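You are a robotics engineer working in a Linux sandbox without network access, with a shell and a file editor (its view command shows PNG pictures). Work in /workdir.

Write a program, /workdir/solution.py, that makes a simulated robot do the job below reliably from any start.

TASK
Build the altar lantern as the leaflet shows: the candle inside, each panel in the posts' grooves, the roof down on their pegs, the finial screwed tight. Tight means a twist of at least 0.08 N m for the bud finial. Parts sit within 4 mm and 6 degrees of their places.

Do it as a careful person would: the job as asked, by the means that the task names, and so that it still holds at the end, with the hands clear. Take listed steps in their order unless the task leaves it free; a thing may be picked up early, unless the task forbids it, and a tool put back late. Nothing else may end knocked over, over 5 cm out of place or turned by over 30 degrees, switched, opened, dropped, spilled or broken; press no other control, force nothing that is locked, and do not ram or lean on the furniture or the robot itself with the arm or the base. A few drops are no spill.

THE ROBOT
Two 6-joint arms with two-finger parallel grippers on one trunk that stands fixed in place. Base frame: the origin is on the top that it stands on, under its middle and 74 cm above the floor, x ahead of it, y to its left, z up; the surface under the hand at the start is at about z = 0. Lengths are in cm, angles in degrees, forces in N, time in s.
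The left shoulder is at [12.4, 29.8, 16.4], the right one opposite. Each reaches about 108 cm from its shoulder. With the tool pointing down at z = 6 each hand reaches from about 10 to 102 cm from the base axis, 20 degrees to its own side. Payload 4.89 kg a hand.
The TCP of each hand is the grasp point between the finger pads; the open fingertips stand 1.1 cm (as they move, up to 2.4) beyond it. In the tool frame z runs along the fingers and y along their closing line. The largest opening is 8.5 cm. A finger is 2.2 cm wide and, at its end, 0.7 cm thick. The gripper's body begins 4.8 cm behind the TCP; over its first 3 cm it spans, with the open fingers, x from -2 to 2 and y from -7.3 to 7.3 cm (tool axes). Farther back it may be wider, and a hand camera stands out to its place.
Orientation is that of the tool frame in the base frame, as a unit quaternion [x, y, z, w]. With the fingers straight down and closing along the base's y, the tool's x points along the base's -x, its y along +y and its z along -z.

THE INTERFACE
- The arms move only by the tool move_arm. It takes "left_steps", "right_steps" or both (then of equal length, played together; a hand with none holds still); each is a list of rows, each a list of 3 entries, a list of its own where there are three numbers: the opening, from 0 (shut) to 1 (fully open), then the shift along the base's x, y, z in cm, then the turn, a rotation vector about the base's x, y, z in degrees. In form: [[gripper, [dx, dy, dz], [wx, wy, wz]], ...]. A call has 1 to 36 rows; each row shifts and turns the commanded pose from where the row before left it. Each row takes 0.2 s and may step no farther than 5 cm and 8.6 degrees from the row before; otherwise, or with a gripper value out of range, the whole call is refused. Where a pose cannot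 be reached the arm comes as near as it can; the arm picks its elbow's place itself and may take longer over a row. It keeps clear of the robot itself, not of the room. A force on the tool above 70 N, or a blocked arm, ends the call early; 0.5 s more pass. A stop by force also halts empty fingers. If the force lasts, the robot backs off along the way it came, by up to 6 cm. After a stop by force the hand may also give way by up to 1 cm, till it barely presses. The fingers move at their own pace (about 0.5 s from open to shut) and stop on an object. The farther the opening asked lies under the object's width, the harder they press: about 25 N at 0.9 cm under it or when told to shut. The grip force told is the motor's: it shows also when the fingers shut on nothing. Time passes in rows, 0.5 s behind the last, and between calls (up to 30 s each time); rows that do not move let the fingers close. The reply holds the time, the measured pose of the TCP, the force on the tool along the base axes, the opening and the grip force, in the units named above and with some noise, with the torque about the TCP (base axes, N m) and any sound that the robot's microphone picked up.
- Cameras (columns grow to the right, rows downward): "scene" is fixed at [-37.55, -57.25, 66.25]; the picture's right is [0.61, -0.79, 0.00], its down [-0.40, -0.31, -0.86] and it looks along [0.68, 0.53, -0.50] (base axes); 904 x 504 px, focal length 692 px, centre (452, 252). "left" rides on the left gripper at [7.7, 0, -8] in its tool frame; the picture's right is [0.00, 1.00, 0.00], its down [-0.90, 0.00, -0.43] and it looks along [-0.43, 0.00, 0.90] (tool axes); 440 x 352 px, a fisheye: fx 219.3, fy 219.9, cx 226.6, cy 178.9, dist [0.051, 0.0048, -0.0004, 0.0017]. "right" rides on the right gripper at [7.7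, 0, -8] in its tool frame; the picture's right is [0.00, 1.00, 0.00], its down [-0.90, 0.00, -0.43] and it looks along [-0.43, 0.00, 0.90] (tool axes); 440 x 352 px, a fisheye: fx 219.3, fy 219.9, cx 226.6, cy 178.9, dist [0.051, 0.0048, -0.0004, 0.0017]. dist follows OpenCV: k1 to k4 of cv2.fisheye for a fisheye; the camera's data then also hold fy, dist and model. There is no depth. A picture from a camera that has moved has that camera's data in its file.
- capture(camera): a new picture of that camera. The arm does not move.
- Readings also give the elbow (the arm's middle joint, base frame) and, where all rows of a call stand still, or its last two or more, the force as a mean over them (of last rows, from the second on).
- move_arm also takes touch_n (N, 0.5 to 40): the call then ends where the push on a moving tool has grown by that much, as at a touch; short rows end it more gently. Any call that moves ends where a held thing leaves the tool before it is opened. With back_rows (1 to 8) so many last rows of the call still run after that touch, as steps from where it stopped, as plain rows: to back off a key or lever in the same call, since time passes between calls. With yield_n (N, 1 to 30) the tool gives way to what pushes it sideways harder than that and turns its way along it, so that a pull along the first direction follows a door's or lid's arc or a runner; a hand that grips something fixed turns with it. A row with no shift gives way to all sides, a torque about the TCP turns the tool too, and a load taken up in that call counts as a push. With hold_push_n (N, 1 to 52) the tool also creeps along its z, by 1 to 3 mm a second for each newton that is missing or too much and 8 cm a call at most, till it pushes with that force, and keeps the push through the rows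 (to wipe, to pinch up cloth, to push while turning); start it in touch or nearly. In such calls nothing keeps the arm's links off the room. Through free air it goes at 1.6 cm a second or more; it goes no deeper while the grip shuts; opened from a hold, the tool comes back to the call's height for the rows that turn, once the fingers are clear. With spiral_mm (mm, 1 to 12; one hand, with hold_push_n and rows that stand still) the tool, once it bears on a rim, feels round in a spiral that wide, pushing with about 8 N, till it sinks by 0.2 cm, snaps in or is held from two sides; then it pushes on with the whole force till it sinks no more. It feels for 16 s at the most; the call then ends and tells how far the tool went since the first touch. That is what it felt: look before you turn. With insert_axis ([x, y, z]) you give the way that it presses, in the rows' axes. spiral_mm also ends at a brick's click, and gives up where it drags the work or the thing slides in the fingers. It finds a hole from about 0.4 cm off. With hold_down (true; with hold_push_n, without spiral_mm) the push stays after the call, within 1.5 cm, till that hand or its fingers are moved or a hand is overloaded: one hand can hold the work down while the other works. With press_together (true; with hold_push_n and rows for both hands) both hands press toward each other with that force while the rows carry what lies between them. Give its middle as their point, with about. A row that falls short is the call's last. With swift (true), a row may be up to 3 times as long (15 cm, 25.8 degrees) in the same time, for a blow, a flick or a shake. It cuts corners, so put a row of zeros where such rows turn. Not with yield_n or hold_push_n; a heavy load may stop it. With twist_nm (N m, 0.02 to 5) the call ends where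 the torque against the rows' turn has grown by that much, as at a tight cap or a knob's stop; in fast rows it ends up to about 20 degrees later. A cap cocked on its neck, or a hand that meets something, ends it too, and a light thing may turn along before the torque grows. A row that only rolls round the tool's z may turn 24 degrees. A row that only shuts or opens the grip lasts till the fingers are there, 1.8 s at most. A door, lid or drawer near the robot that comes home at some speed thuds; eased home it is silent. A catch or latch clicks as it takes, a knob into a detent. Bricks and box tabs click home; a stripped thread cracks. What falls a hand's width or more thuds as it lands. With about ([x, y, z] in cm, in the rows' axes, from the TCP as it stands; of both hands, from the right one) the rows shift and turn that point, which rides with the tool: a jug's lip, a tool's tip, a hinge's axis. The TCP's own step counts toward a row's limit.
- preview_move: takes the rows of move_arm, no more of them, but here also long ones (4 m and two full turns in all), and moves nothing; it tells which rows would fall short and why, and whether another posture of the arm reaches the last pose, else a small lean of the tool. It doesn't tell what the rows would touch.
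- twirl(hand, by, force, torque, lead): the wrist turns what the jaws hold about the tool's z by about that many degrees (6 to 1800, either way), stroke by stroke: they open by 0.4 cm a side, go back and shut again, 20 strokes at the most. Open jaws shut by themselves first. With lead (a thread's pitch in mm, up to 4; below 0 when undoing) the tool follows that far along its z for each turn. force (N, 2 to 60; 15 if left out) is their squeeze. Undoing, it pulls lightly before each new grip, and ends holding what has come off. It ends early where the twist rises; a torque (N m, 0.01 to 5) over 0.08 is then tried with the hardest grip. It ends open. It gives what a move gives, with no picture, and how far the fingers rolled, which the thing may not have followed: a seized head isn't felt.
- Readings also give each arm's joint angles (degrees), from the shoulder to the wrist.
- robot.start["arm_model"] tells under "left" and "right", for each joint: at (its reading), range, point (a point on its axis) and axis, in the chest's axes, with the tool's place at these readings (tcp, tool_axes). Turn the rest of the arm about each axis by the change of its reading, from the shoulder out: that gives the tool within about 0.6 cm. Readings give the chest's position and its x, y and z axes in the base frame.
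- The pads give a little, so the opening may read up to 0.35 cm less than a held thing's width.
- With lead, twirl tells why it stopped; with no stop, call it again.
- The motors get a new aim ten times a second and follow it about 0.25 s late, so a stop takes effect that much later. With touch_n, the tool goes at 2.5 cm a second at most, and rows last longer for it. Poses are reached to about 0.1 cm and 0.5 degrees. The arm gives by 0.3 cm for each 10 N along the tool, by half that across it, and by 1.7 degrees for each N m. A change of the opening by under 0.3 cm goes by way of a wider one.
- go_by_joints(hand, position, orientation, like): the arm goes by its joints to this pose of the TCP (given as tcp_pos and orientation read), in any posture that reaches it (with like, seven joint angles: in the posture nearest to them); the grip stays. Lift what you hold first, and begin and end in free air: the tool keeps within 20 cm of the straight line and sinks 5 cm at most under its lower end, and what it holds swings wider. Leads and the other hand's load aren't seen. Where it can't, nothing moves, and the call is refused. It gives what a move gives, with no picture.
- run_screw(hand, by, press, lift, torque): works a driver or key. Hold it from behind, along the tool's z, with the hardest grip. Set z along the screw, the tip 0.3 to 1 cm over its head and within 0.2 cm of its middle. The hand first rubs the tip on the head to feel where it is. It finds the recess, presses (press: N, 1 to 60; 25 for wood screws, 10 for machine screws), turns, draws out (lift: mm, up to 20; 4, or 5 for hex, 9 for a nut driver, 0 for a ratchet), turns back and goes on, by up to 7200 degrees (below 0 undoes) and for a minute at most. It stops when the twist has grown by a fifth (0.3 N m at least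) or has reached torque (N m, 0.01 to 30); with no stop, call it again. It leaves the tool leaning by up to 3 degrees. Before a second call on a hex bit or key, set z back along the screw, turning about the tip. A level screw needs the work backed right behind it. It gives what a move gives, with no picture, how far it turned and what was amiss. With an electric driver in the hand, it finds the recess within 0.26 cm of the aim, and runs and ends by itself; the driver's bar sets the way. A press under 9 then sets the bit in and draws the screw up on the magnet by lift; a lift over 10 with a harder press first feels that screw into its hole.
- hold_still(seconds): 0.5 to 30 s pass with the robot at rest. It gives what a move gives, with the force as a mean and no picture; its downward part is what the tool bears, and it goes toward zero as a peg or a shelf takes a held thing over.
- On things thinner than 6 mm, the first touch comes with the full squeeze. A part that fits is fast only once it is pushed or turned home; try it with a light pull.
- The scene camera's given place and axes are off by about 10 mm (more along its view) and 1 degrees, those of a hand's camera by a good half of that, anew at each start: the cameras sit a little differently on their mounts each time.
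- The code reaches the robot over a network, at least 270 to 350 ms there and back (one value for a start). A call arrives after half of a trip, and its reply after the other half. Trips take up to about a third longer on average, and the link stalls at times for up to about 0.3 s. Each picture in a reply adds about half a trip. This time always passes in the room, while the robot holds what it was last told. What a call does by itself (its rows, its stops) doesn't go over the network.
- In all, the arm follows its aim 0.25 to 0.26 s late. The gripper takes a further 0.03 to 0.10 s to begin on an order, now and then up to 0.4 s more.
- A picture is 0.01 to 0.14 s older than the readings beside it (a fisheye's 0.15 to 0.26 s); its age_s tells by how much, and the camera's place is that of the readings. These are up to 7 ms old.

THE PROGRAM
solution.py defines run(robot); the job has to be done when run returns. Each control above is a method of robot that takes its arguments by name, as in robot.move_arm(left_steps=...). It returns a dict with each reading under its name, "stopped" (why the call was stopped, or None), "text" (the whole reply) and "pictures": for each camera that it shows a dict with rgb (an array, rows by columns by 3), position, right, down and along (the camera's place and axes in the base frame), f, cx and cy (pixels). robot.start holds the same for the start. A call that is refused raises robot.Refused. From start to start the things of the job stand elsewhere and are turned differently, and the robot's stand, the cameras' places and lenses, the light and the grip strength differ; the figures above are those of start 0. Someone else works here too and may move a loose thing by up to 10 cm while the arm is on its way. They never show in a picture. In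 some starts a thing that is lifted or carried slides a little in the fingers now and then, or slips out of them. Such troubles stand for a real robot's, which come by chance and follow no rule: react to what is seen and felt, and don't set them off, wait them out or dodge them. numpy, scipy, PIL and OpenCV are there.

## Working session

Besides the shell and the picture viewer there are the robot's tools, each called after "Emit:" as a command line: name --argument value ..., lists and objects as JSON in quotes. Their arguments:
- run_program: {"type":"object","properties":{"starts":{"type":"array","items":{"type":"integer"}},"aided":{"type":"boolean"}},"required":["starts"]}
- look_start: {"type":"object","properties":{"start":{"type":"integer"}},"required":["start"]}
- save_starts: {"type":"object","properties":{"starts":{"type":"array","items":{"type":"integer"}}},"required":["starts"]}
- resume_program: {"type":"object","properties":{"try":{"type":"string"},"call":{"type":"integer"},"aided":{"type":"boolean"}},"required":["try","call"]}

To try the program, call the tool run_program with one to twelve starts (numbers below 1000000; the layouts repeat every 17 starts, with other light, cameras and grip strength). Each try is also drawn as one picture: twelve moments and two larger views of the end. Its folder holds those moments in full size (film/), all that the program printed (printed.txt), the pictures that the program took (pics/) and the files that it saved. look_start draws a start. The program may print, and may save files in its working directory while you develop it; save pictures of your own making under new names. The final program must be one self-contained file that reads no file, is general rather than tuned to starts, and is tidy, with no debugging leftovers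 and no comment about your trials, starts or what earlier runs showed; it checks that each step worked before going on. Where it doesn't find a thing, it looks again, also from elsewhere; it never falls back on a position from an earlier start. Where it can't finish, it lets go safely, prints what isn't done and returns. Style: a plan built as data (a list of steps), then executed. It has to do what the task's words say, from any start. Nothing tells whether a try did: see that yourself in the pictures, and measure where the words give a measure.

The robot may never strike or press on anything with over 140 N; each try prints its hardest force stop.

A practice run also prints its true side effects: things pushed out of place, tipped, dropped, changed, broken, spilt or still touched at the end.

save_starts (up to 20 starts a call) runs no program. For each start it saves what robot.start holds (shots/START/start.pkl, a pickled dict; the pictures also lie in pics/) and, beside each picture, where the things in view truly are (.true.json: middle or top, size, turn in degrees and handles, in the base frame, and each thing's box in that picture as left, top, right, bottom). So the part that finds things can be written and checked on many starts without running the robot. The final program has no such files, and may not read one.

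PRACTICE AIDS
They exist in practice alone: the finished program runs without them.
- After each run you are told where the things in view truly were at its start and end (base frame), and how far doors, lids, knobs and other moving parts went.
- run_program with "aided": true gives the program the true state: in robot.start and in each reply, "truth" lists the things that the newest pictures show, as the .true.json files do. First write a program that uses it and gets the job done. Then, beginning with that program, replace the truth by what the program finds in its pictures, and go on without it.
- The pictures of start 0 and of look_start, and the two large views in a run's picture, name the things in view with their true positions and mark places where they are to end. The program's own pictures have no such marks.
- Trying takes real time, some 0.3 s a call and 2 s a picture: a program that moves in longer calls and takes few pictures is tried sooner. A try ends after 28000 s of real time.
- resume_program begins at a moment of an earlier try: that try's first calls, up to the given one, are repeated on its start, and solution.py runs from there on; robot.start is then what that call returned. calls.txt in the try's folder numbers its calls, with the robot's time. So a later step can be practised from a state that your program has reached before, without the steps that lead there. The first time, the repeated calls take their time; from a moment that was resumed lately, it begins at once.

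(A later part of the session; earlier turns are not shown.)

```bash
cd /workdir; ls; wc -l src/*; cat runs/021_start45/log.txt | tail -80
```

```text
build.sh
cal.pkl
cal1.py
data.py
dev.py
exp.py
exp_collect.py
heldset.py
lib.py
mock.py
mont.py
ov.py
ovl.py
pics
runs
rv.py
shots
solution.py
src
src_020
start0
summ.py
t.py
t1.py
t10.py
t11.py
t12.py
t13.py
t14.py
t15.py
t16.py
t17.py
t2.py
t3.py
t4.py
t5.py
t6.py
t7.py
t8.py
t9.py
view
    12 src/a_head.py
   339 src/b_arm.py
   130 src/c_shapes.py
   248 src/d_sight.py
   154 src/e_survey.py
   170 src/exp.py
   178 src/exp2.py
    15 src/exp3.py
   219 src/f_bench.py
   103 src/f_find.py
   363 src/g_build.py
    15 src/h_plan.py
    24 src/x_dev.py
    15 src/y_run.py
     7 src/z_dev.py
  1992 total
   [1335] l 15r  pose=[ 26.32  25.61  28.22 -45.03   0.26   0.02] miss=[-1.5   0.2   1.17] F=[ 0.   0.3 -0.3] w=1.67 g=0.1  
   look #129
   preview every row is in reach
   [1340] l 14r  pose=[26.43 12.16 28.23 44.92 -0.17 -0.19] miss=[-0.4   0.34  1.27] F=[-0.4  0.   0.5] w=1.67 g=0.0  
   look #130
   preview every row is in reach
   [1345] l 15r  pose=[ 39.95  12.08  28.08 134.97   0.15   0.06] miss=[ 0.16 -0.46 -0.23] F=[ 0.5  0.4 -0.4] w=1.67 g=0.2  
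   look #131
locate seats [0.58, 0.58, 0.39]
locate peak [31.96 52.96 10.  ] [0.58 0.58 0.39 0.21]
locate peak [49.   54.42  5.05] [0.58 0.58 0.39 0.21 0.26]
locate peak [39.09 54.49  5.14] [0.58 0.58 0.39 0.21 0.26 0.42]
LOCATE panel 0.58 [32.95 18.77  2.86] [-0. -0.  1.]
   preview every row is in reach
   [1360] l 36r  pose=[  32.29    9.23   28.1  -134.87    0.26   -0.02] miss=[-2.41  1.25 -0.03] F=[-0.8  0.4  0.7] w=1.67 g=0.1  
   [1361] l 2r  pose=[  32.3     9.24   28.09 -134.82    0.26   -0.02] miss=[-2.31  1.35 -0.13] F=[-0.5  0.7 -0.3] w=1.67 g=0.1  
   look #132
   preview every row is in reach
   [1366] l 14r  pose=[ 19.3    9.23  28.06 -44.92  -0.11   0.04] miss=[ 2.33  1.25 -0.43] F=[-0.1  0.2 -0.2] w=1.67 g=0.2  
   look #133
   preview every row is in reach
   [1371] l 14r  pose=[18.97 -4.15 27.86 44.92 -0.09  0.21] miss=[-0.97  2.09 -2.43] F=[-0.6 -0.9  0.6] w=1.67 g=0.0  
   look #134
   preview every row is in reach
   [1380] l 34r  pose=[ 34.92  -0.19  28.39 164.94   0.13   0.1 ] miss=[-0.75 -0.99  2.87] F=[ 0.5 -0.1  0.5] w=1.67 g=0.1  
   look #135
locate seats [0.63, 0.63, 0.31]
locate peak [30.07 52.94 10.  ] [0.63 0.63 0.31 0.16]
locate peak [37.94 54.42  5.17] [0.63 0.63 0.31 0.16 0.3 ]
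locate peak [49.   54.42  5.05] [0.63 0.63 0.31 0.16 0.3  0.26]
LOCATE panel 0.63 [32.93 18.69  3.06] [-0. -0.  1.]
   preview every row is in reach
   [1399] l 36r  pose=[22.87 31.5  35.1  72.5   0.07 -0.09] miss=[-2.08  1.44 -0.37] F=[-0.1 -0.8  0.1] w=1.67 g=0.0  
   [1400] l 3r  pose=[22.57 32.42 35.25 79.45  0.16 -0.01] miss=[-1.79  1.88 -0.74] F=[ 0.1  0.5 -0.4] w=1.67 g=0.0  
   look #136
   preview every row is in reach
   [1405] l 15r  pose=[ 30.77  35.89  35.43 170.24   0.25   0.21] miss=[0.02 1.41 1.06] F=[ 1.2 -0.6  0.1] w=1.67 g=0.1  
   look #137
   preview every row is in reach
   [1414] l 36r  pose=[ 28.17  17.56  35.58 -96.32   0.18   0.31] miss=[-2.5   1.7   2.33] F=[-0.2 -0.3 -0.2] w=1.67 g=0.0  
   [1418] l 12r  pose=[  27.43   12.61   35.5  -170.13   -0.11   -0.01] miss=[-3.38  3.59  1.76] F=[-0.3  0.9  0.7] w=1.67 g=0.1  
   look #138
   preview every row is in reach
   [1423] l 16r  pose=[ 37.52  20.1   35.38 -70.05  -0.16  -0.03] miss=[-0.46 -0.83  0.56] F=[0.4 0.1 0.5] w=1.67 g=0.0  
   look #139
   preview every row is in reach
   [1428] l 13r  pose=[29.35 22.7  35.49 10.21 -0.08 -0.35] miss=[ 1.18 -0.49  1.66] F=[-0.2 -0.6 -0.2] w=1.67 g=0.0  
   look #140
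   preview every row is in reach
   [1433] l 16r  pose=[ 22.84 -32.19  35.34 -80.02  -0.01   0.16] miss=[0.91 0.42 0.16] F=[ 0.6 -0.4  1.2] w=1.67 g=0.0  
   look #141
   preview every row is in reach
   [1438] l 10r  pose=[  27.93  -29.63   35.35 -139.87    0.14    0.29] miss=[-0.01  0.37  0.26] F=[ 0.2  0.5 -0.9] w=1.67 g=0.0  
   look #142
   preview every row is in reach
   [1441] l 9r  pose=[ 27.76 -11.99  35.56 169.9    0.02   0.23] miss=[-0.08  2.61  2.36] F=[ 0.1  0.2 -0.4] w=1.67 g=0.2  
   look #143
   preview every row is in reach
   [1451] l 36r  pose=[ 37.51 -20.37  35.1   69.89   0.28   0.2 ] miss=[-0.56 -1.87 -2.24] F=[ 0.4 -1.4 -0.4] w=1.67 g=0.0  
   [1452] l 1r  pose=[ 37.51 -20.37  35.1   69.8    0.19   0.13] miss=[-0.56 -1.87 -2.24] F=[ 0.1 -0.1 -0.4] w=1.67 g=0.1  
   look #144
   preview every row is in reach
   [1457] l 13r  pose=[ 29.14 -22.78  35.34  -9.98   0.12   0.1 ] miss=[-0.92 -0.31  0.16] F=[-0.7  0.3 -0.1] w=1.67 g=0.0  
   look #145
locate seats [0.44, 0.44, 0.33]
locate peak [25.95 54.49  5.3 ] [0.44 0.44 0.33 0.43]
locate peak [33.89 53.41 10.  ] [0.44 0.44 0.33 0.43 0.15]
locate peak [42.95 53.44 10.  ] [0.44 0.44 0.33 0.43 0.15 0.33]
LOCATE panel 0.44 [32.99 18.71  4.51] [-0.   -0.01  1.  ]
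TROUBLE the panel is not to be found
CRASH Traceback (most recent call last):
  File "solution.py", line 1616, in run
    builder.perform(to_do[0])
    ~~~~~~~~~~~~~~~^^^^^^^^^^
  File "solution.py", line 1563, in perform
    raise Trouble(f'{step.name} failed {ATTEMPTS} times')
<run_path>.Trouble: panel 2 failed 5 times

travel left [ 29.14 -22.78  45.   -10.02   0.06   0.08] room 2.5
   [1475] l 5r  pose=[ 28.93 -22.85  45.15  -9.98   0.12   0.1 ] miss=[-2.1 -0.7  1.5] F=[-0.6  0.8  0.1] w=1.67 g=0.2  
```

```bash
cd /workdir; cat src/g_build.py
```

```text
# ---------------------------------------------------------------- handling the parts

# height: of the TCP over the part's foot; bite: how far the fingers reach down its sides;
# opening, shut, width: of the jaws before, asked and when holding; turns, pitches: of the tool about the part, best first;
# period: the turn after which the part fits its place again; twists: what eases it past the rim of its place;
# play: how it may shift in the jaws.
Handling = namedtuple('Handling', 'height bite opening shut width turns pitches period twists play')
ANY_TURN = range(0, 360, 30)
ROUND_PLAY = (0.1, 0.02, 0.15, 0, 1.0, 0)
STANDING = {
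    'candle': Handling(3.6, 2.8, 6.0, 2.9, 3.75, ANY_TURN, (0, 20, 35), 30, (), ROUND_PLAY),
    'post': Handling(11.5, 2.9, 3.4, 1.0, 2.0, (0, 10, -10, 180), (0, 15), 360, (2, -4, 6, -8), (0.05, 0.02, 0.15, 0.1, 1.0, 4.0)),
    'panel': Handling(9.2, 3.2, 1.7, 0.0, 0.5, (0, 180), (0, 15), 180, (), (0.02, 0.02, 0.15, 0.1, 0.25, 0.2)),
    'roof': Handling(5.95, 1.5, 5.0, 2.2, 3.4, ANY_TURN, (0,), 60, (1.5, -3), (0.1, 0.02, 0.1, 0.1, 1.0, 2.0)),
    'finial': Handling(2.75, 1.7, 4.6, 1.8, 2.65, ANY_TURN, (0, 20, 35), 30, (), ROUND_PLAY),
}
SLANTS = (45, -60, 60, 30)
LYING = {
    'candle': STANDING['candle']._replace(height=2.6, bite=1.0, pitches=SLANTS),
    'post': STANDING['post']._replace(height=9.5, bite=1.0, opening=4.0, pitches=SLANTS, period=180),
    'panel': STANDING['panel']._replace(height=8.0, bite=1.0, opening=7.2, shut=4.8, width=5.76, pitches=SLANTS, twists=(1.5, -3),
                                        play=(0.1, 0.02, 0.15, 0.3, 3.0, 0.5)),
    'finial': STANDING['finial']._replace(height=1.9, bite=0.8, pitches=SLANTS),
}
HOVER, LIFT = 3.2, 3.0
PROBES = [ORIGIN] * 2 + [radius * heading(angle + 450 * radius) for radius in (0.1, 0.2) for angle in (0, 180, 90, 270)]
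THREAD_PITCH, THREAD_TURNS, TIGHT = 0.1, 6, 0.12
ATTEMPTS = 5

# A grasp is the tool's frame in the part's, and the turn with which the part is then set down.
Grasp = namedtuple('Grasp', 'arm how local spin')
Step = namedtuple('Step', 'name action kind onto local entry')


def grip_frame(how, turn, pitch):
    return tool_frames(tool_pose((how.height + 0.012 * abs(pitch) * (how.bite > 1)) * UP, turn, pitch))


def holds(part):
    """The ways for a hand to hold a part as it stands or lies: (handling, the tool's frame in the part's, awkwardness)."""
    if not part.lies:
        how = STANDING[part.kind]
        return [(how, grip_frame(how, turn, pitch), pitch / 10 + 0.6 * how.turns.index(turn) * (part.kind == 'post'))
                for turn, pitch in itertools.product(how.turns, how.pitches)]
    how, found = LYING.get(part.kind), []
    level = 90 if part.kind == 'panel' else bearing(part.pose[2, :3])
    for turn, pitch in itertools.product((level, level + 180), how.pitches if how else ()):
        tool = part.pose @ grip_frame(how, turn, pitch)
        tips = apply(tool, np.c_[rectangle(2.2, how.width), np.full(4, fingertip(how.width))])
        underside = tool[2, 3] - (0.26 if part.kind == 'panel' else how.width / 2)
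        if tool[2, 2] < -0.4:
            back = max(underside + 0.1 - tips[:, 2].min(), 0) / tool[2, 2]
            found.append((how, grip_frame(how, turn, pitch) @ frame(back * UP), 0.3 * how.pitches.index(pitch)))
    return found


def standoff(part, grasp):
    """How far over its grip the open hand stands to look at a part."""
    over = outline([part])[:, 2].max() - (part.pose @ grasp.local)[2, 3]
    return max(over + fingertip(grasp.how.opening) + 2.0, 4.0)


def load_of(part, in_hand):
    """Spheres, in the tool frame, of a part that is held like this."""
    points = outline([Part(part.kind, in_hand)], 1.5)
    return np.c_[points, np.full(len(points), 0.4)]


class Builder(Finder):
    """Takes parts and sets them in their places."""

    turns = 0.0

    def grasps(self, part, seat):
        """The ways to take a part and to set it down, best first: (cost, grasp)."""
        # The fingers are known to fit between a standing part's neighbours on its rack and on the lantern.
        beside = [[part]] * 2 if part.lies else [[part.root], [part, self.things['base']]]
        columns = [self.columns(*left_out) for left_out in ([], *beside)]
        rated = []
        for arm in self.arms:
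            other = self.other(arm)
            spheres = np.vstack([MAST, other.spheres(self.parking(other)[-1])])
            every, by_source, by_seat = [Obstacles(each, spheres) for each in columns]
            known = {}

            def room(pose, near, opening):
                key = (near, *np.round(pose, 2))
                if key not in known:
                    known[key] = min(arm.clearance(pose, near, opening, NO_LOAD),
                                     arm.clearance(raised(pose, 14), every, opening, NO_LOAD), 3.0)
                return known[key]

            for how, local, awkward in holds(part):
                for spin in range(0, 360, how.period):
                    take, put = pose_of(part.pose @ local), pose_of(place_of(seat, spin) @ local)
                    least = min(room(take, by_source, how.opening), room(put, by_seat, how.opening))
                    if least > 0:
                        rolls = np.array([wrap(pose[3] - arm.swing(pose)[0]) for pose in (take, put)])
                        cost = (np.abs(rolls).sum() + np.ptp(rolls)) / 600 + 1.5 * (arm is not self.active) + awkward
                        rated.append((cost - least + 3 * (least < 0.4), Grasp(arm, how, local, spin)))
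        rated.sort(key=lambda entry: entry[0])
        log('grasps', [(g.arm.side[0], pose_of(g.local)[3::2], g.spin, round(float(cost), 1)) for cost, g in rated[:3]], len(rated))
        return rated

    def approach(self, part, seat):
        """Brings the open hand over a part by the best grasp whose whole way is clear; returns that grasp."""
        grasps = [grasp for _, grasp in self.grasps(part, seat)]
        for arm in dict.fromkeys(grasp.arm for grasp in grasps):
            self.make_way(arm)
            tried = []
            for grasp in [grasp for grasp in grasps if grasp.arm is arm]:
                take, put = pose_of(part.pose @ grasp.local), pose_of(place_of(seat, grasp.spin) @ grasp.local)
                if len(tried) == 24 or sum(np.allclose(take, earlier) for earlier in tried) == 2:
                    continue
                tried.append(take)
                arm.grip = grasp.how.opening
                room, there = self.way(arm, raised(take, standoff(part, grasp)))
                scene = self.surroundings(arm, part), grasp.how.width, load_of(part, np.linalg.inv(grasp.local))
                spare, over = arm.route(raised(take, LIFT), raised(put, seat.entry + HOVER), *scene)
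                log('approach', arm.side, pose_of(grasp.local)[3::2], grasp.spin, 'room %.1f %.1f' % (room, spare))
                if min(room, spare) > 0.5 and not arm.refuses(there, [take], over, [put]):
                    arm.follow(there)
                    return grasp
        raise Trouble(f'no arm can take the {part.kind} to its place')

    def come_to(self, part, seat):
        """Approaches a part until a look from there shows it, and the loose things beside it, in their places."""
        gone = [thing for thing in (self.things['base'], part.root) if thing in self.missing]
        for _ in range(4):
            for thing in gone:
                if thing in self.missing:
                    self.search(thing)
            grasp = self.approach(part, seat)
            view = self.look(grasp.arm)
            near = [thing for thing in self.scene(part) if thing.kind in LOOSE and thing.carrier is None
                    and part.carrier is None and np.linalg.norm(thing.pose[:2, 3] - part.pose[:2, 3]) < 20]
            gone = [thing for thing in (part.root, *near) if not self.sight(view, thing)]
            if not gone:
                return grasp
            self.missing += gone
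        raise Trouble(f'the {part.kind} is not where it was seen')

    def sight_held(self, view, part, how):
        """Follows how the held part sits in the jaws; tells how far it has slid down."""
        before = part.local
        pivot = upright(0, 0, how.height, bearing(before[1, :3]) - 90)
        trials = [(0.45, before)]
        for slide in np.arange(0, how.bite, 0.4):
            part.local = before @ frame(-slide * UP)
            share, _ = track(view, [part], self.scene(), Play((part, how.play, pivot)))
            trials.append((share - 0.06 * (slide > 0), part.local))
        part.local = max(trials, key=lambda trial: trial[0])[1]
        log('held', part.kind, np.array([t[0] for t in trials[1:]]), 'foot', part.local[:3, 3] - before[:3, 3], 'turn', turn_between(before, part.local))
        slide = (before[:3, 3] - part.local[:3, 3]) @ before[:3, 2]
        if slide < 0.25:
            part.local = part.local @ frame(slide * UP)
        return slide

    def reach_down(self, part, grasp):
        """Lowers the open hand round the part that it stands over; returns the pose aimed at."""
        arm, pose = grasp.arm, pose_of(part.pose @ grasp.local)
        if arm.glide(raised(pose, standoff(part, grasp) - 1.2)) or arm.lower(arm.pose[2] - pose[2] - 0.8, 0.5, 6) or arm.glide(pose):
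            arm.rise(standoff(part, grasp))
            raise Trouble(f'the fingers met something by the {part.kind}')
        return pose

    def take(self, part, grasp):
        """Shuts the hand that stands over a part on it."""
        arm, pose = grasp.arm, self.reach_down(part, grasp)
        sits = np.linalg.inv(arm.tool) @ part.pose
        arm.set_grip(grasp.how.shut)
        if abs(arm.width - grasp.how.width) > 0.35:
            self.release(part, grasp, None)
            raise Trouble(f'the fingers did not get the {part.kind}')
        part.carrier, part.local = arm.hand, np.linalg.inv(tool_frames(pose)) @ part.pose
        part.local[[0, 2], 3] = sits[[0, 2], 3]
        arm.load = load_of(part, part.local)

    def lift(self, part, grasp):
        """Lifts a part, and checks that it has come along."""
        arm, width = grasp.arm, grasp.arm.width
        arm.rise(LIFT)
        if self.sight_held(self.look(arm), part, grasp.how) > max(grasp.how.bite / 3, 0.6) or arm.width < width - 0.12:
            raise Trouble(f'the {part.kind} slid in the fingers')

    def seat_pose(self, part, seat, grasp):
        """The pose of the tool that puts the held part on a seat."""
        return pose_of(place_of(seat, grasp.spin) @ np.linalg.inv(part.local))

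    def feel_in(self, part, grasp, seated, entry):
        """Lowers the held part past the rim of its place and presses it home; tells whether it got there."""
        arm, foot, rim = grasp.arm, part.local[:3, 3], max(entry - 0.45, 0.28)

        def height():
            return arm.pose[2] - seated[2]

        off = lambda: 10 * apply(upright(0, 0, 0, -seated[3]), apply(arm.tool, foot) - apply(tool_frames(seated), foot))
        touched = height() > entry and (arm.glide(raised(seated, entry + 0.4), foot) or arm.lower(height() - rim + 0.4, 0.12, 4))
        log('ENTRY', touched, 'foot mm', off())
        if height() > entry + 0.35:
            # It meets the rim early, so it has slid down in the jaws.
            part.local = part.local @ frame((entry - height()) * UP)
            return False
        for twist in (0, *grasp.how.twists):
            if height() > rim:
                arm.push(7, 5, twist, foot)
                log('PUSHED', twist, 'foot mm', off())
        if height() > rim:
            return False
        touched = touched and height() < 0.18 or arm.lower(height() + 0.6, 0.35, 5)
        for force in (8, 14):
            if height() > 0.18:
                arm.push(force, 8 + int(2.5 * height()))
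        log('HOME', touched, 'foot mm', off())
        return touched and height() < max(entry / 4, 0.28)

    def insert(self, part, seat, grasp):
        """Carries the held part to a seat and feels it in, looking again after each miss."""
        arm = grasp.arm
        for probe in PROBES:
            seated = self.seat_pose(part, seat, grasp)
            if np.linalg.norm(arm.pose[:2] - seated[:2]) > 1:
                self.travel(arm, raised(seated, seat.entry + HOVER))
            view = self.look(arm)
            self.sight_held(view, part, grasp.how)
            if seat.onto and not self.sight(view, seat.onto):
                self.missing.append(seat.onto.root)
                self.search(seat.onto.root)
                continue
            seated = self.seat_pose(part, seat, grasp)
            seated[:3] += apply(upright(0, 0, 0, seated[3]), probe)
            log('PROBE', part.kind, 10 * probe)
            if self.feel_in(part, grasp, seated, seat.entry):
                return
            arm.rise(self.seat_pose(part, seat, grasp)[2] + seat.entry + 2 - arm.pose[2])
        raise Trouble(f'the {part.kind} does not go into its place')

    def release(self, part, grasp, seat):
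        """Opens the hand and draws it off a part that is now on a seat, or (None) somewhere unknown."""
        arm = grasp.arm
        arm.set_grip(grasp.how.opening)
        arm.load = NO_LOAD
        if seat:
            part.carrier, part.local = seat.onto, seat.local @ upright(0, 0, 0, grasp.spin)
        else:
            self.lose(part)
        arm.rise(standoff(part, grasp), 1.0)

    def put_back(self, part, grasp, origin):
        """Returns a held part to where it came from; failing that, sets it down on whatever is under it."""
        grasp = grasp._replace(spin=0)
        try:
            self.insert(part, origin, grasp)
        except Trouble as trouble:
            origin = None
            while not isinstance(trouble, Slipped) and part.pose[2, 3] > -0.5 and not grasp.arm.lower(5, 0.4, 4):
                pass
        self.release(part, grasp, origin)

    def move(self, part, seat):
        """Takes a part to a seat; the hand is open and clear of it afterwards, whatever happened."""
        grasp = self.come_to(part, seat)
        origin = self.seat_of(part)
        self.seats[part] += [origin, seat]
        self.take(part, grasp)
        try:
            self.lift(part, grasp)
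            self.insert(part, seat, grasp)
        except Slipped:
            self.release(part, grasp, None)
            raise
        except Trouble:
            self.put_back(part, grasp, origin)
            raise
        self.release(part, grasp, seat)

    def inspect(self, part):
        """Checks that a part stands on its seat."""
        view, seated = self.look(self.active), part.local
        self.sight(view, part.carrier)
        spin = 3 if STANDING[part.kind].period > 30 else 0
        share, amount = track(view, [part], self.scene(), Play((part, (0.1, 0.1, 0.2, 0.5, 0.5, spin), OWN)))
        log('INSPECT', part.kind, '%.2f %.0f' % (share, amount), six(np.linalg.inv(seated) @ part.local))
        off, part.local = np.linalg.norm(part.local[:3, 3] - seated[:3, 3]), seated
        if share < 0.5 or off > 0.35:
            self.lose(part)
            raise Trouble(f'the {part.kind} is not seen in its place')

    def mount(self, part, seat):
        """Sets a part in its place. A post or panel that lies is first stood in its rack, for a better grip."""
        if part in self.missing:
            self.search(part)
            if part.carrier is seat.onto and abs(part.local[2, 3] - seat.local[2, 3]) < 0.01:
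                return
        if part.lies and part.kind in SLOTS:
            slot = self.seats[part][0]
            if part.kind == 'panel':
                ends = []
                for part.local in (part.local, turned(part, part.local, (0, 180, 0))):
                    ends.append((min([cost for cost, _ in self.grasps(part, slot)], default=100), part.local))
                part.local = min(ends, key=lambda end: end[0])[1]
            self.move(part, slot)
        self.move(part, seat)
        self.inspect(part)

    def approach_upright(self, part):
        """Brings the open hand over a part so that the wrist has most room to roll; returns that grasp."""
        how = STANDING[part.kind]
        rolls = np.linspace(-110, 110, 12)[:, None] * tool_pose(ORIGIN, 1)
        for arm in (self.active, self.other(self.active)):
            self.make_way(arm)
            arm.grip = how.opening
            scene = self.surroundings(arm, part.root), how.opening, NO_LOAD
            grasps = [Grasp(arm, how, grip_frame(how, turn, 0), 0) for turn in range(0, 360, 15)]
            rooms = [arm.clearance(pose_of(part.pose @ grasp.local) + rolls, *scene) for grasp in grasps]
            grasp = grasps[np.argmax(rooms)]
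            pose = pose_of(part.pose @ grasp.local)
            room, there = self.way(arm, raised(pose, standoff(part, grasp)))
            log('upright', arm.side, 'room %.1f %.1f' % (room, max(rooms)))
            if min(room, max(rooms)) > 0.5 and not arm.refuses(there, [pose]):
                arm.follow(there)
                return grasp
        raise Trouble(f'no arm has room to turn the {part.kind}')

    def screw(self, part, seat):
        """Turns the part that rests on its stud until it is tight."""
        if part in self.missing:
            self.mount(part, self.seats[part][-1])
        grasp = self.approach_upright(part)
        arm = grasp.arm
        self.inspect(part)
        pose, before = self.reach_down(part, grasp), self.turns
        for _ in range(2 * THREAD_TURNS):
            stopped = arm.twirl(360, TIGHT, THREAD_PITCH)
            self.turns += arm.reply['fingers rolled'] / 360
            log('TWIRL', self.turns, arm.pose - pose, stopped)
            if stopped:
                break
            arm.glide(tool_pose(pose[:3] - THREAD_PITCH * (min(self.turns, THREAD_TURNS) - before) * UP, arm.pose[3]))
        tight = 'twist' in stopped and self.turns > THREAD_TURNS - 1
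        self.seats[part].append(seat._replace(local=seat.local @ frame(THREAD_PITCH * max(THREAD_TURNS - self.turns, 0) * UP)))
        self.release(part, grasp, self.seats[part][-1])
        if not tight:
            raise Trouble(f'the {part.kind} is not tight after {self.turns:.1f} turns')

    def perform(self, step):
        """Does a step of the plan, trying again after trouble."""
        base = self.things['base']
        part = self.things.get(step.kind) or next(part for part in self.parts if part.kind == step.kind and not part.rides_on(base))
        for _ in range(ATTEMPTS):
            try:
                return step.action(self, part, Seat(self.things[step.onto], step.local, step.entry))
            except Trouble as trouble:
                print(f'{step.name}: {trouble}')
                log('TROUBLE', trouble)
        raise Trouble(f'{step.name} failed {ATTEMPTS} times')

    def withdraw(self):
        """Draws the working hand up, clear of the work."""
        if self.active:
            self.travel(self.active, raised(self.active.pose, np.clip(45 - self.active.pose[2], 0, 12)))
```

```bash
cd /workdir; cat src/a_head.py src/b_arm.py
```

```text
"""Builds the altar lantern. Lengths are in cm, angles in degrees, forces in N."""
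import itertools
from collections import namedtuple
from contextlib import suppress

import cv2
import numpy as np
from scipy.ndimage import binary_dilation, binary_fill_holes, binary_opening, gaussian_filter1d
from scipy.spatial import cKDTree
from scipy.spatial.distance import cdist
from scipy.spatial.transform import Rotation


# ---------------------------------------------------------------- geometry

ORIGIN, UP, OWN = np.zeros(3), np.array([0.0, 0.0, 1.0]), np.eye(4)


def wrap(angle, period=360.0):
    return (angle + period / 2) % period - period / 2


def heading(angle):
    """Level unit vectors at these angles from the x axis."""
    a = np.radians(angle)
    return np.stack([np.cos(a), np.sin(a), np.zeros_like(a)], -1)


def bearing(v):
    return np.degrees(np.arctan2(v[..., 1], v[..., 0]))


def unit(v):
    return v / np.maximum(np.linalg.norm(v, axis=-1, keepdims=True), 1e-9)


def frame(place=(0, 0, 0), turn=(0, 0, 0)):
    """A rigid motion from a shift and a rotation vector."""
    T = np.eye(4)
    T[:3, :3] = Rotation.from_rotvec(turn, degrees=True).as_matrix()
    T[:3, 3] = place
    return T


def upright(x, y, z=0.0, yaw=0.0):
    return frame((x, y, z), (0, 0, yaw))


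def apply(T, points):
    return np.asarray(points) @ T[:3, :3].T + T[:3, 3]


def turn_between(T_from, T_to):
    """The rotation vector, in base axes, that takes one frame's axes to another's."""
    return Rotation.from_matrix(T_to[:3, :3] @ T_from[:3, :3].T).as_rotvec(degrees=True)


def tool_pose(place, yaw, pitch=0.0):
    """A pose (x, y, z, yaw, roll, pitch); pitch swings the fingers away from the camera, roll tilts their closing line."""
    return np.array([*place, yaw, 0.0, pitch])


def tool_frames(poses):
    poses = np.asarray(poses, float)
    yaw, (roll, pitch) = poses[..., 3], np.radians([poses[..., 4:5], poses[..., 5:]])
    ahead, aside = heading(yaw), heading(yaw + 90)
    over = UP * np.cos(roll) - aside * np.sin(roll)
    T = np.zeros(poses.shape[:-1] + (4, 4))
    T[..., :3, 0] = -ahead * np.cos(pitch) - over * np.sin(pitch)
    T[..., :3, 1] = aside * np.cos(roll) + UP * np.sin(roll)
    T[..., :3, 2] = ahead * np.sin(pitch) - over * np.cos(pitch)
    T[..., :3, 3] = poses[..., :3]
    T[..., 3, 3] = 1
    return T


def pose_of(T):
    yaw = wrap(bearing(T[:3, 1]) - 90)
    ahead = heading(yaw) @ T[:3, :3]
    return np.array([*T[:3, 3], yaw, *np.degrees([np.arcsin(T[2, 1]), np.arctan2(ahead[2], -ahead[0])])])


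def raised(pose, dz):
    return pose + np.array([0, 0, dz, 0, 0, 0])


def chain(a, b, radius, count):
    """Spheres (x, y, z, r) that fill the capsules from points a to points b."""
    a, b = np.asarray(a, float), np.asarray(b, float)
    t = np.linspace(0, 1, count)[:, None]
    centres = a[..., None, :] * (1 - t) + b[..., None, :] * t
    return np.concatenate([centres, np.full(centres.shape[:-1] + (1,), radius)], -1)


class Obstacles:
    """Thin columns (x, y, top) that stand on the bench, and spheres (x, y, z, r)."""

    def __init__(self, columns, spheres):
        points = np.vstack([columns - drop * UP for drop in np.arange(0, 90, 1.5)])
        self.tree, self.spheres = cKDTree(points[points[:, 2] > 0]), spheres

    def gap(self, spheres):
        centres, radii = spheres[..., :3].reshape(-1, 3), spheres[..., 3].ravel()
        to_columns = self.tree.query(centres, distance_upper_bound=12)[0] - 0.4
        to_spheres = (cdist(centres, self.spheres[:, :3]) - self.spheres[:, 3]).min(1)
        return (np.minimum(to_columns, to_spheres) - radii).min()


# ---------------------------------------------------------------- the arms

FULL_OPENING = 8.5
LOOSE_HEIGHT = 6.3  # of the tallest thing that someone may have put in the way
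CAMERA = frame((7.7, 0.0, -8.0), (0, -25.5, 0)) @ upright(0, 0, 0, 90)
STILL = (np.zeros(3), np.zeros(3))
MAST = np.vstack([chain([0.5, 0, 1], [0.5, 0, 3], 5.2, 2), *[chain([-9, y, 9], [5.5, y, 9], 1.6, 11) for y in (-1.2, 1.2)],
                  chain([1, 0, 10], [-15, 0, 88], 2.3, 24), [[-10, 0, 84, 8]]])


def fingertip(opening):
    """How far the fingertips stand beyond the TCP."""
    return np.sqrt(5.715 ** 2 - (opening / 2 - 0.5) ** 2) - 3.3


def hand_spheres(opening):
    """The gripper and its camera as spheres in the tool frame; the last two are the fingertips."""
    y, z = opening / 2, fingertip(opening)
    finger = np.array([[0, y + 0.4, z - 1.0, 1.0], [0, y + 0.6, z - 2.8, 1.2], [0, y + 0.7, z - 5.5, 1.5],
                       [0, y + 2.3, z - 5.8, 1.2], [0, y / 2 + 3.6, z - 8.0, 1.8], [0, 4.2, -8.5, 2.2]])
    body = [[0, 0, -7.0, 2.2], [0, 0, -10.5, 3.9], [0, 0, -13, 3.9], [4.8, 0, -11.5, 2.0], [8.3, 0, -9.5, 2.8]]
    return np.vstack([body, *zip(finger[::-1], finger[::-1] * [1, -1, 1, 1])])


class Trouble(Exception):
    """A step did not go as planned."""


class Slipped(Trouble):
    """The held part left the fingers."""


class Arm:
    """One arm: its shape, its readings and its moves."""

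    SHOULDER_Z, OFFSET, UPPER, FORE, WRIST, HAND = 16.4, 13.4, 42.5, 39.2, 10.0, 24.2

    def __init__(self, robot, side):
        self.robot, self.side = robot, side
        self.inward = 1 if side == 'right' else -1
        self.foot = np.array([*robot.start['arm_model'][side]['point'][0][:2], 0.0])
        self.hand, self.mount = Part('hand', np.eye(4), solids=[]), Part('mount', np.eye(4), solids=[])
        self.load = np.zeros((0, 4))
        self.read(robot.start)
        self.aim = self.tool.copy()
        self.grip = min(self.width, FULL_OPENING)

    def read(self, reply):
        turn = Rotation.from_quat(reply[f'{self.side}_orientation']).as_rotvec(degrees=True)
        self.hand.local = frame(reply[f'{self.side}_tcp_pos'], turn)
        self.force = np.array(reply[f'{self.side}_contact_force'])
        self.width = reply[f'{self.side}_width']
        self.reply = reply

    @property
    def tool(self):
        return self.hand.local

    @property
    def pose(self):
        return pose_of(self.tool)

    def swing(self, poses):
        """The bearing of the arm's plane, and the wrist's distance along it."""
        T = tool_frames(poses)
        wrist = T[..., :3, 3] - self.HAND * T[..., :3, 2] - self.foot
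        out = np.sqrt(np.maximum(wrist[..., 0] ** 2 + wrist[..., 1] ** 2 - self.OFFSET ** 2, 1e-6))
        return bearing(wrist) - self.inward * np.degrees(np.arctan2(self.OFFSET, out)), out

    def in_plane(self, swing, out, z, roll=0.0):
        """The pose with the fingers down, given by the arm's plane."""
        p = self.foot + out * heading(swing) + self.inward * self.OFFSET * heading(swing + 90)
        return tool_pose(p + z * UP, swing + roll)

    def unwound(self, pose):
        """The same pose with the yaw that the wrist reaches without passing its end."""
        pose = np.array(pose, float)
        swing = self.swing(pose)[0]
        pose[3] = swing + wrap(pose[3] - swing)
        return pose

    def shape(self, poses, opening, load):
        """Spheres of the arm's root, its middle and its hand at these poses, and whether it reaches them."""
        poses = np.atleast_2d(poses)
        T = tool_frames(poses)
        along = T[:, :3, 2]
        swing, out = self.swing(poses)
        u, v = heading(swing), self.inward * heading(swing + 90)
        normal = np.cross(v, along)
        link = -self.inward * unit(normal)
        wrist = T[:, :3, 3] - self.HAND * along
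        bend = wrist - self.WRIST * link
        hub = np.broadcast_to(self.foot + self.SHOULDER_Z * UP, u.shape)
        a, b = np.sum((bend - hub) * u, 1), bend[:, 2] - self.SHOULDER_Z
        fold = np.arccos(np.clip((a * a + b * b - self.UPPER ** 2 - self.FORE ** 2) / (2 * self.UPPER * self.FORE), -1, 1))
        lean = np.arctan2(a, b) - np.arctan2(self.FORE * np.sin(fold), self.UPPER + self.FORE * np.cos(fold))
        elbow = hub + self.UPPER * (np.sin(lean)[:, None] * u + np.cos(lean)[:, None] * UP)
        roll = np.degrees(np.arccos(np.clip(-np.sum(T[:, :3, 0] * link, 1), -1, 1)))
        reached = ((fold > np.radians(14)) & (fold < np.radians(162)) & (roll < 172) & (out > 8)
                   & (np.linalg.norm(normal, axis=1) > 0.4))
        root = np.hstack([chain(hub - 13 * UP, hub - 7 * UP, 6.8, 2), chain(hub, hub + 15.5 * v, 6.1, 5),
                          chain(hub + 13.8 * v, elbow + 13.8 * v, 5.0, 11)])
        middle = np.hstack([chain(elbow, elbow + 14.7 * v, 5.8, 4), chain(elbow + 0.7 * v, bend - 12.7 * v, 4.0, 11),
                            chain(bend - 14.5 * v, bend, 4.0, 5), chain(bend - link, wrist, 4.0, 4),
                            chain(wrist - 2 * along, wrist + 9 * along, 4.0, 4)])
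        local = np.vstack([hand_spheres(opening), load])
        hand = np.concatenate([np.einsum('nij,mj->nmi', T[:, :3, :3], local[:, :3]) + T[:, None, :3, 3],
                               np.broadcast_to(local[:, 3:], (len(T), len(local), 1))], -1)
        return root, middle, hand, reached

    def spheres(self, pose):
        return np.hstack(self.shape(pose, self.width, self.load)[:3])[0]

    def gaps(self, poses, obstacles, opening, load, floor=0.0):
        """How far the arm stays from the obstacles, from where the robot holds it off itself, and the hand from both
        the obstacles and a level floor."""
        root, middle, hand, reached = self.shape(poses, opening, load)
        if not reached.all():
            return np.full(3, -100.0)
        ends = np.hstack([middle[:, 12:], hand])
        own = np.linalg.norm(ends[:, :, None, :3] - root[:, None, :, :3], axis=-1) - ends[:, :, None, 3] - root[:, None, :, 3]
        low = np.hstack([middle, hand if floor else hand[:, :-2 - len(load)]])
        return np.array([obstacles.gap(np.hstack([root, middle])), own.min() - 3.0,
                         min(obstacles.gap(hand), (low[..., 2] - low[..., 3]).min() - floor)])

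    def clearance(self, poses, *scene):
        return self.gaps(poses, *scene).min()

    def leg(self, start, goal, curved=False):
        """Poses a row apart from one pose to another: straight, or round the arm's foot."""
        t = np.linspace(0, 1, 50)[:, None]
        dense = start + (goal - start) * t
        if curved:
            ends = np.array([start[:3], goal[:3]]) - self.foot
            angle, radius = bearing(ends), np.hypot(ends[:, 0], ends[:, 1])
            dense[:, :2] = (self.foot + (radius[0] + np.diff(radius) * t) * heading(angle[0] + np.diff(angle) * t[:, 0]))[:, :2]
        steps = np.diff(dense, axis=0)
        rows = 49 * max(np.linalg.norm(steps[:, :3], axis=1).max() / 4.0, np.linalg.norm(steps[:, 3:], axis=1).max() / 7.5)
        at = np.linspace(0, 49, int(rows) + 2)
        return np.array([np.interp(at, np.arange(50), column) for column in dense.T]).T

    def route(self, start, goal, *scene):
        """The lowest clear way up, across and down between two poses, or else the clearest: (clearance, poses)."""
        start, goal = self.unwound(start), self.unwound(goal)
        allowed = [np.maximum(1.8, 2.8 - self.gaps(pose, *scene)) for pose in (start, goal)]
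        best, merit = (-100.0, None), -100.0
        for height in [0, *np.arange(min(start[2], goal[2]) + 4, 53, 4)] if np.max(allowed) < 100 else []:
            a, b = raised(start, max(height - start[2], 0)), raised(goal, max(height - goal[2], 0))
            up, down = self.leg(start, a), self.leg(b, goal)
            shafts = np.min([self.gaps(poses, *scene) + more for poses, more in zip((up, down), allowed)], 0)
            for curved in (False, True) if shafts.min() > 0 else ():
                across = self.leg(a, b, curved)
                gaps = np.min([self.gaps(across, *scene, LOOSE_HEIGHT), shafts, [2.5] * 3], 0)
                if gaps.sum() + 10 * min(gaps.min(), 0.6) > merit + 0.1:
                    merit = gaps.sum() + 10 * min(gaps.min(), 0.6)
                    best = gaps.min(), np.vstack([poses[1:] for poses in (up, across, down) if np.ptp(poses, axis=0).any()] or [goal])
                if gaps.min() == 2.5:
                    return best
        return best

    def refuses(self, *ways):
        """Whether the robot itself would stop short somewhere along these ways."""
        poses = [way[int(index)] for way in ways for index in np.linspace(0, len(way) - 1, min(len(way), 17))]
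        frames = [self.aim, *tool_frames(poses)]
        steps = [[self.grip / FULL_OPENING, (U[:3, 3] - T[:3, 3]).tolist(), turn_between(T, U).tolist()]
                 for T, U in zip(frames, frames[1:])]
        text = self.robot.preview_move(**{f'{self.side}_steps': steps})['text']
        log('   preview', text[:200])
        return 'fall short' in text

    def send(self, rows, **options):
        """Plays rows of (shift, turn) with the present grip; tells whether a touch ended them."""
        steps = [[self.grip / FULL_OPENING, shift.tolist(), turn.tolist()] for shift, turn in rows]
        self.read(self.robot.move_arm(**{f'{self.side}_steps': steps}, **options))
        for shift, turn in rows:
            self.aim[:3, :3] = frame(turn=turn)[:3, :3] @ self.aim[:3, :3]
            self.aim[:3, 3] += shift
        trace(self, rows, options)
        stopped = self.reply['stopped'] or ''
        if 'touch_n' in options and 'as was asked' in stopped or 'hold_push_n' in options:
            self.aim[2, 3] = self.tool[2, 3]
        elif stopped or 'out of reach' in self.reply['text']:
            self.aim = self.tool.copy()
            if 'left the tool' in stopped:
                raise Slipped('it slipped out of the fingers')
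            raise Trouble(f'the {self.side} arm was stopped: {stopped or "out of reach"}')
        return bool(stopped)

    def follow(self, poses):
        """Moves through free air along some poses, and comes to rest."""
        frames = [self.aim, *tool_frames(poses)]
        rows = []
        for T, U in zip(frames, frames[1:]):
            shift, turn = U[:3, 3] - T[:3, 3], turn_between(T, U)
            count = int(max(np.linalg.norm(shift) / 4.9, np.linalg.norm(turn) / 8.4)) + 1
            rows += [(shift / count, turn / count)] * count
        rows += [STILL] * 2
        for first in range(0, len(rows), 36):
            self.send(rows[first:first + 36])
        miss, twist = self.tool[:3, 3] - self.aim[:3, 3], turn_between(self.aim, self.tool)
        self.aim[:3, 3] += np.where(np.abs(miss) > 0.2, 1.0, 0.3) * miss
        self.aim[:3, :3] = frame(turn=np.where(np.abs(twist) > 0.5, 1.0, 0.3) * twist)[:3, :3] @ self.aim[:3, :3]

    def glide(self, goal, point=ORIGIN):
        """Sinks to a nearby pose in short stages, each of which mends what the last one missed at a point of the tool;
        tells whether a touch stopped it."""
        wanted = tool_frames(goal)
        for stages in (4, 3, 2, 1, 1, 1, 1):
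            shift, turn = apply(wanted, point) - apply(self.tool, point), turn_between(self.tool, wanted)
            turn *= np.abs(turn) > [0.55, 0.55, 0.3]
            if np.hypot(*shift[:2]) < 0.05 and not turn.any() and abs(shift[2]) < 0.12:
                break
            shift -= np.cross(np.radians(turn), self.tool[:3, :3] @ point)
            shift *= np.where(np.abs(shift) > 0.15, 1.0, 0.8) / [1, 1, stages]
            count = int(max(np.linalg.norm(shift) / 0.4, np.linalg.norm(turn) / 3)) + 1
            if self.send([(shift / count, turn / count)] * count + [STILL], touch_n=6):
                return True
        return False

    def lower(self, distance, step, touch):
        """Goes down by a distance or until a touch of this force; tells whether it touched."""
        count = min(int(distance / step) + 1, 36)
        return self.send([(-UP * distance / count, STILL[1])] * count, touch_n=touch)

    def rise(self, distance, step=0.6):
        count = min(int(distance / step) + 1, 35)
        self.send([(UP * distance / count, STILL[1])] * count + [STILL])

    def push(self, force, rows, twist=0.0, point=ORIGIN):
        """Presses down for some rows, first twisting about the upright line through a point of the tool."""
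        turn = twist / 2 * UP
        shift = np.cross(self.tool[:3, :3] @ point, np.radians(turn))
        self.send([(shift, turn)] * 2 + [STILL] * (rows - 2), hold_push_n=force, insert_axis=[0, 0, -1])

    def twirl(self, angle, torque, pitch):
        """Turns what stands between the jaws down its thread; tells why it stopped early, if it did."""
        self.read(self.robot.twirl(hand=self.side, by=angle, force=15, torque=torque, lead=10 * pitch))
        self.aim, self.grip = self.tool.copy(), self.width
        return self.reply['stopped'] or ''

    def set_grip(self, opening):
        self.grip = opening
        self.send([STILL] * 2)
```

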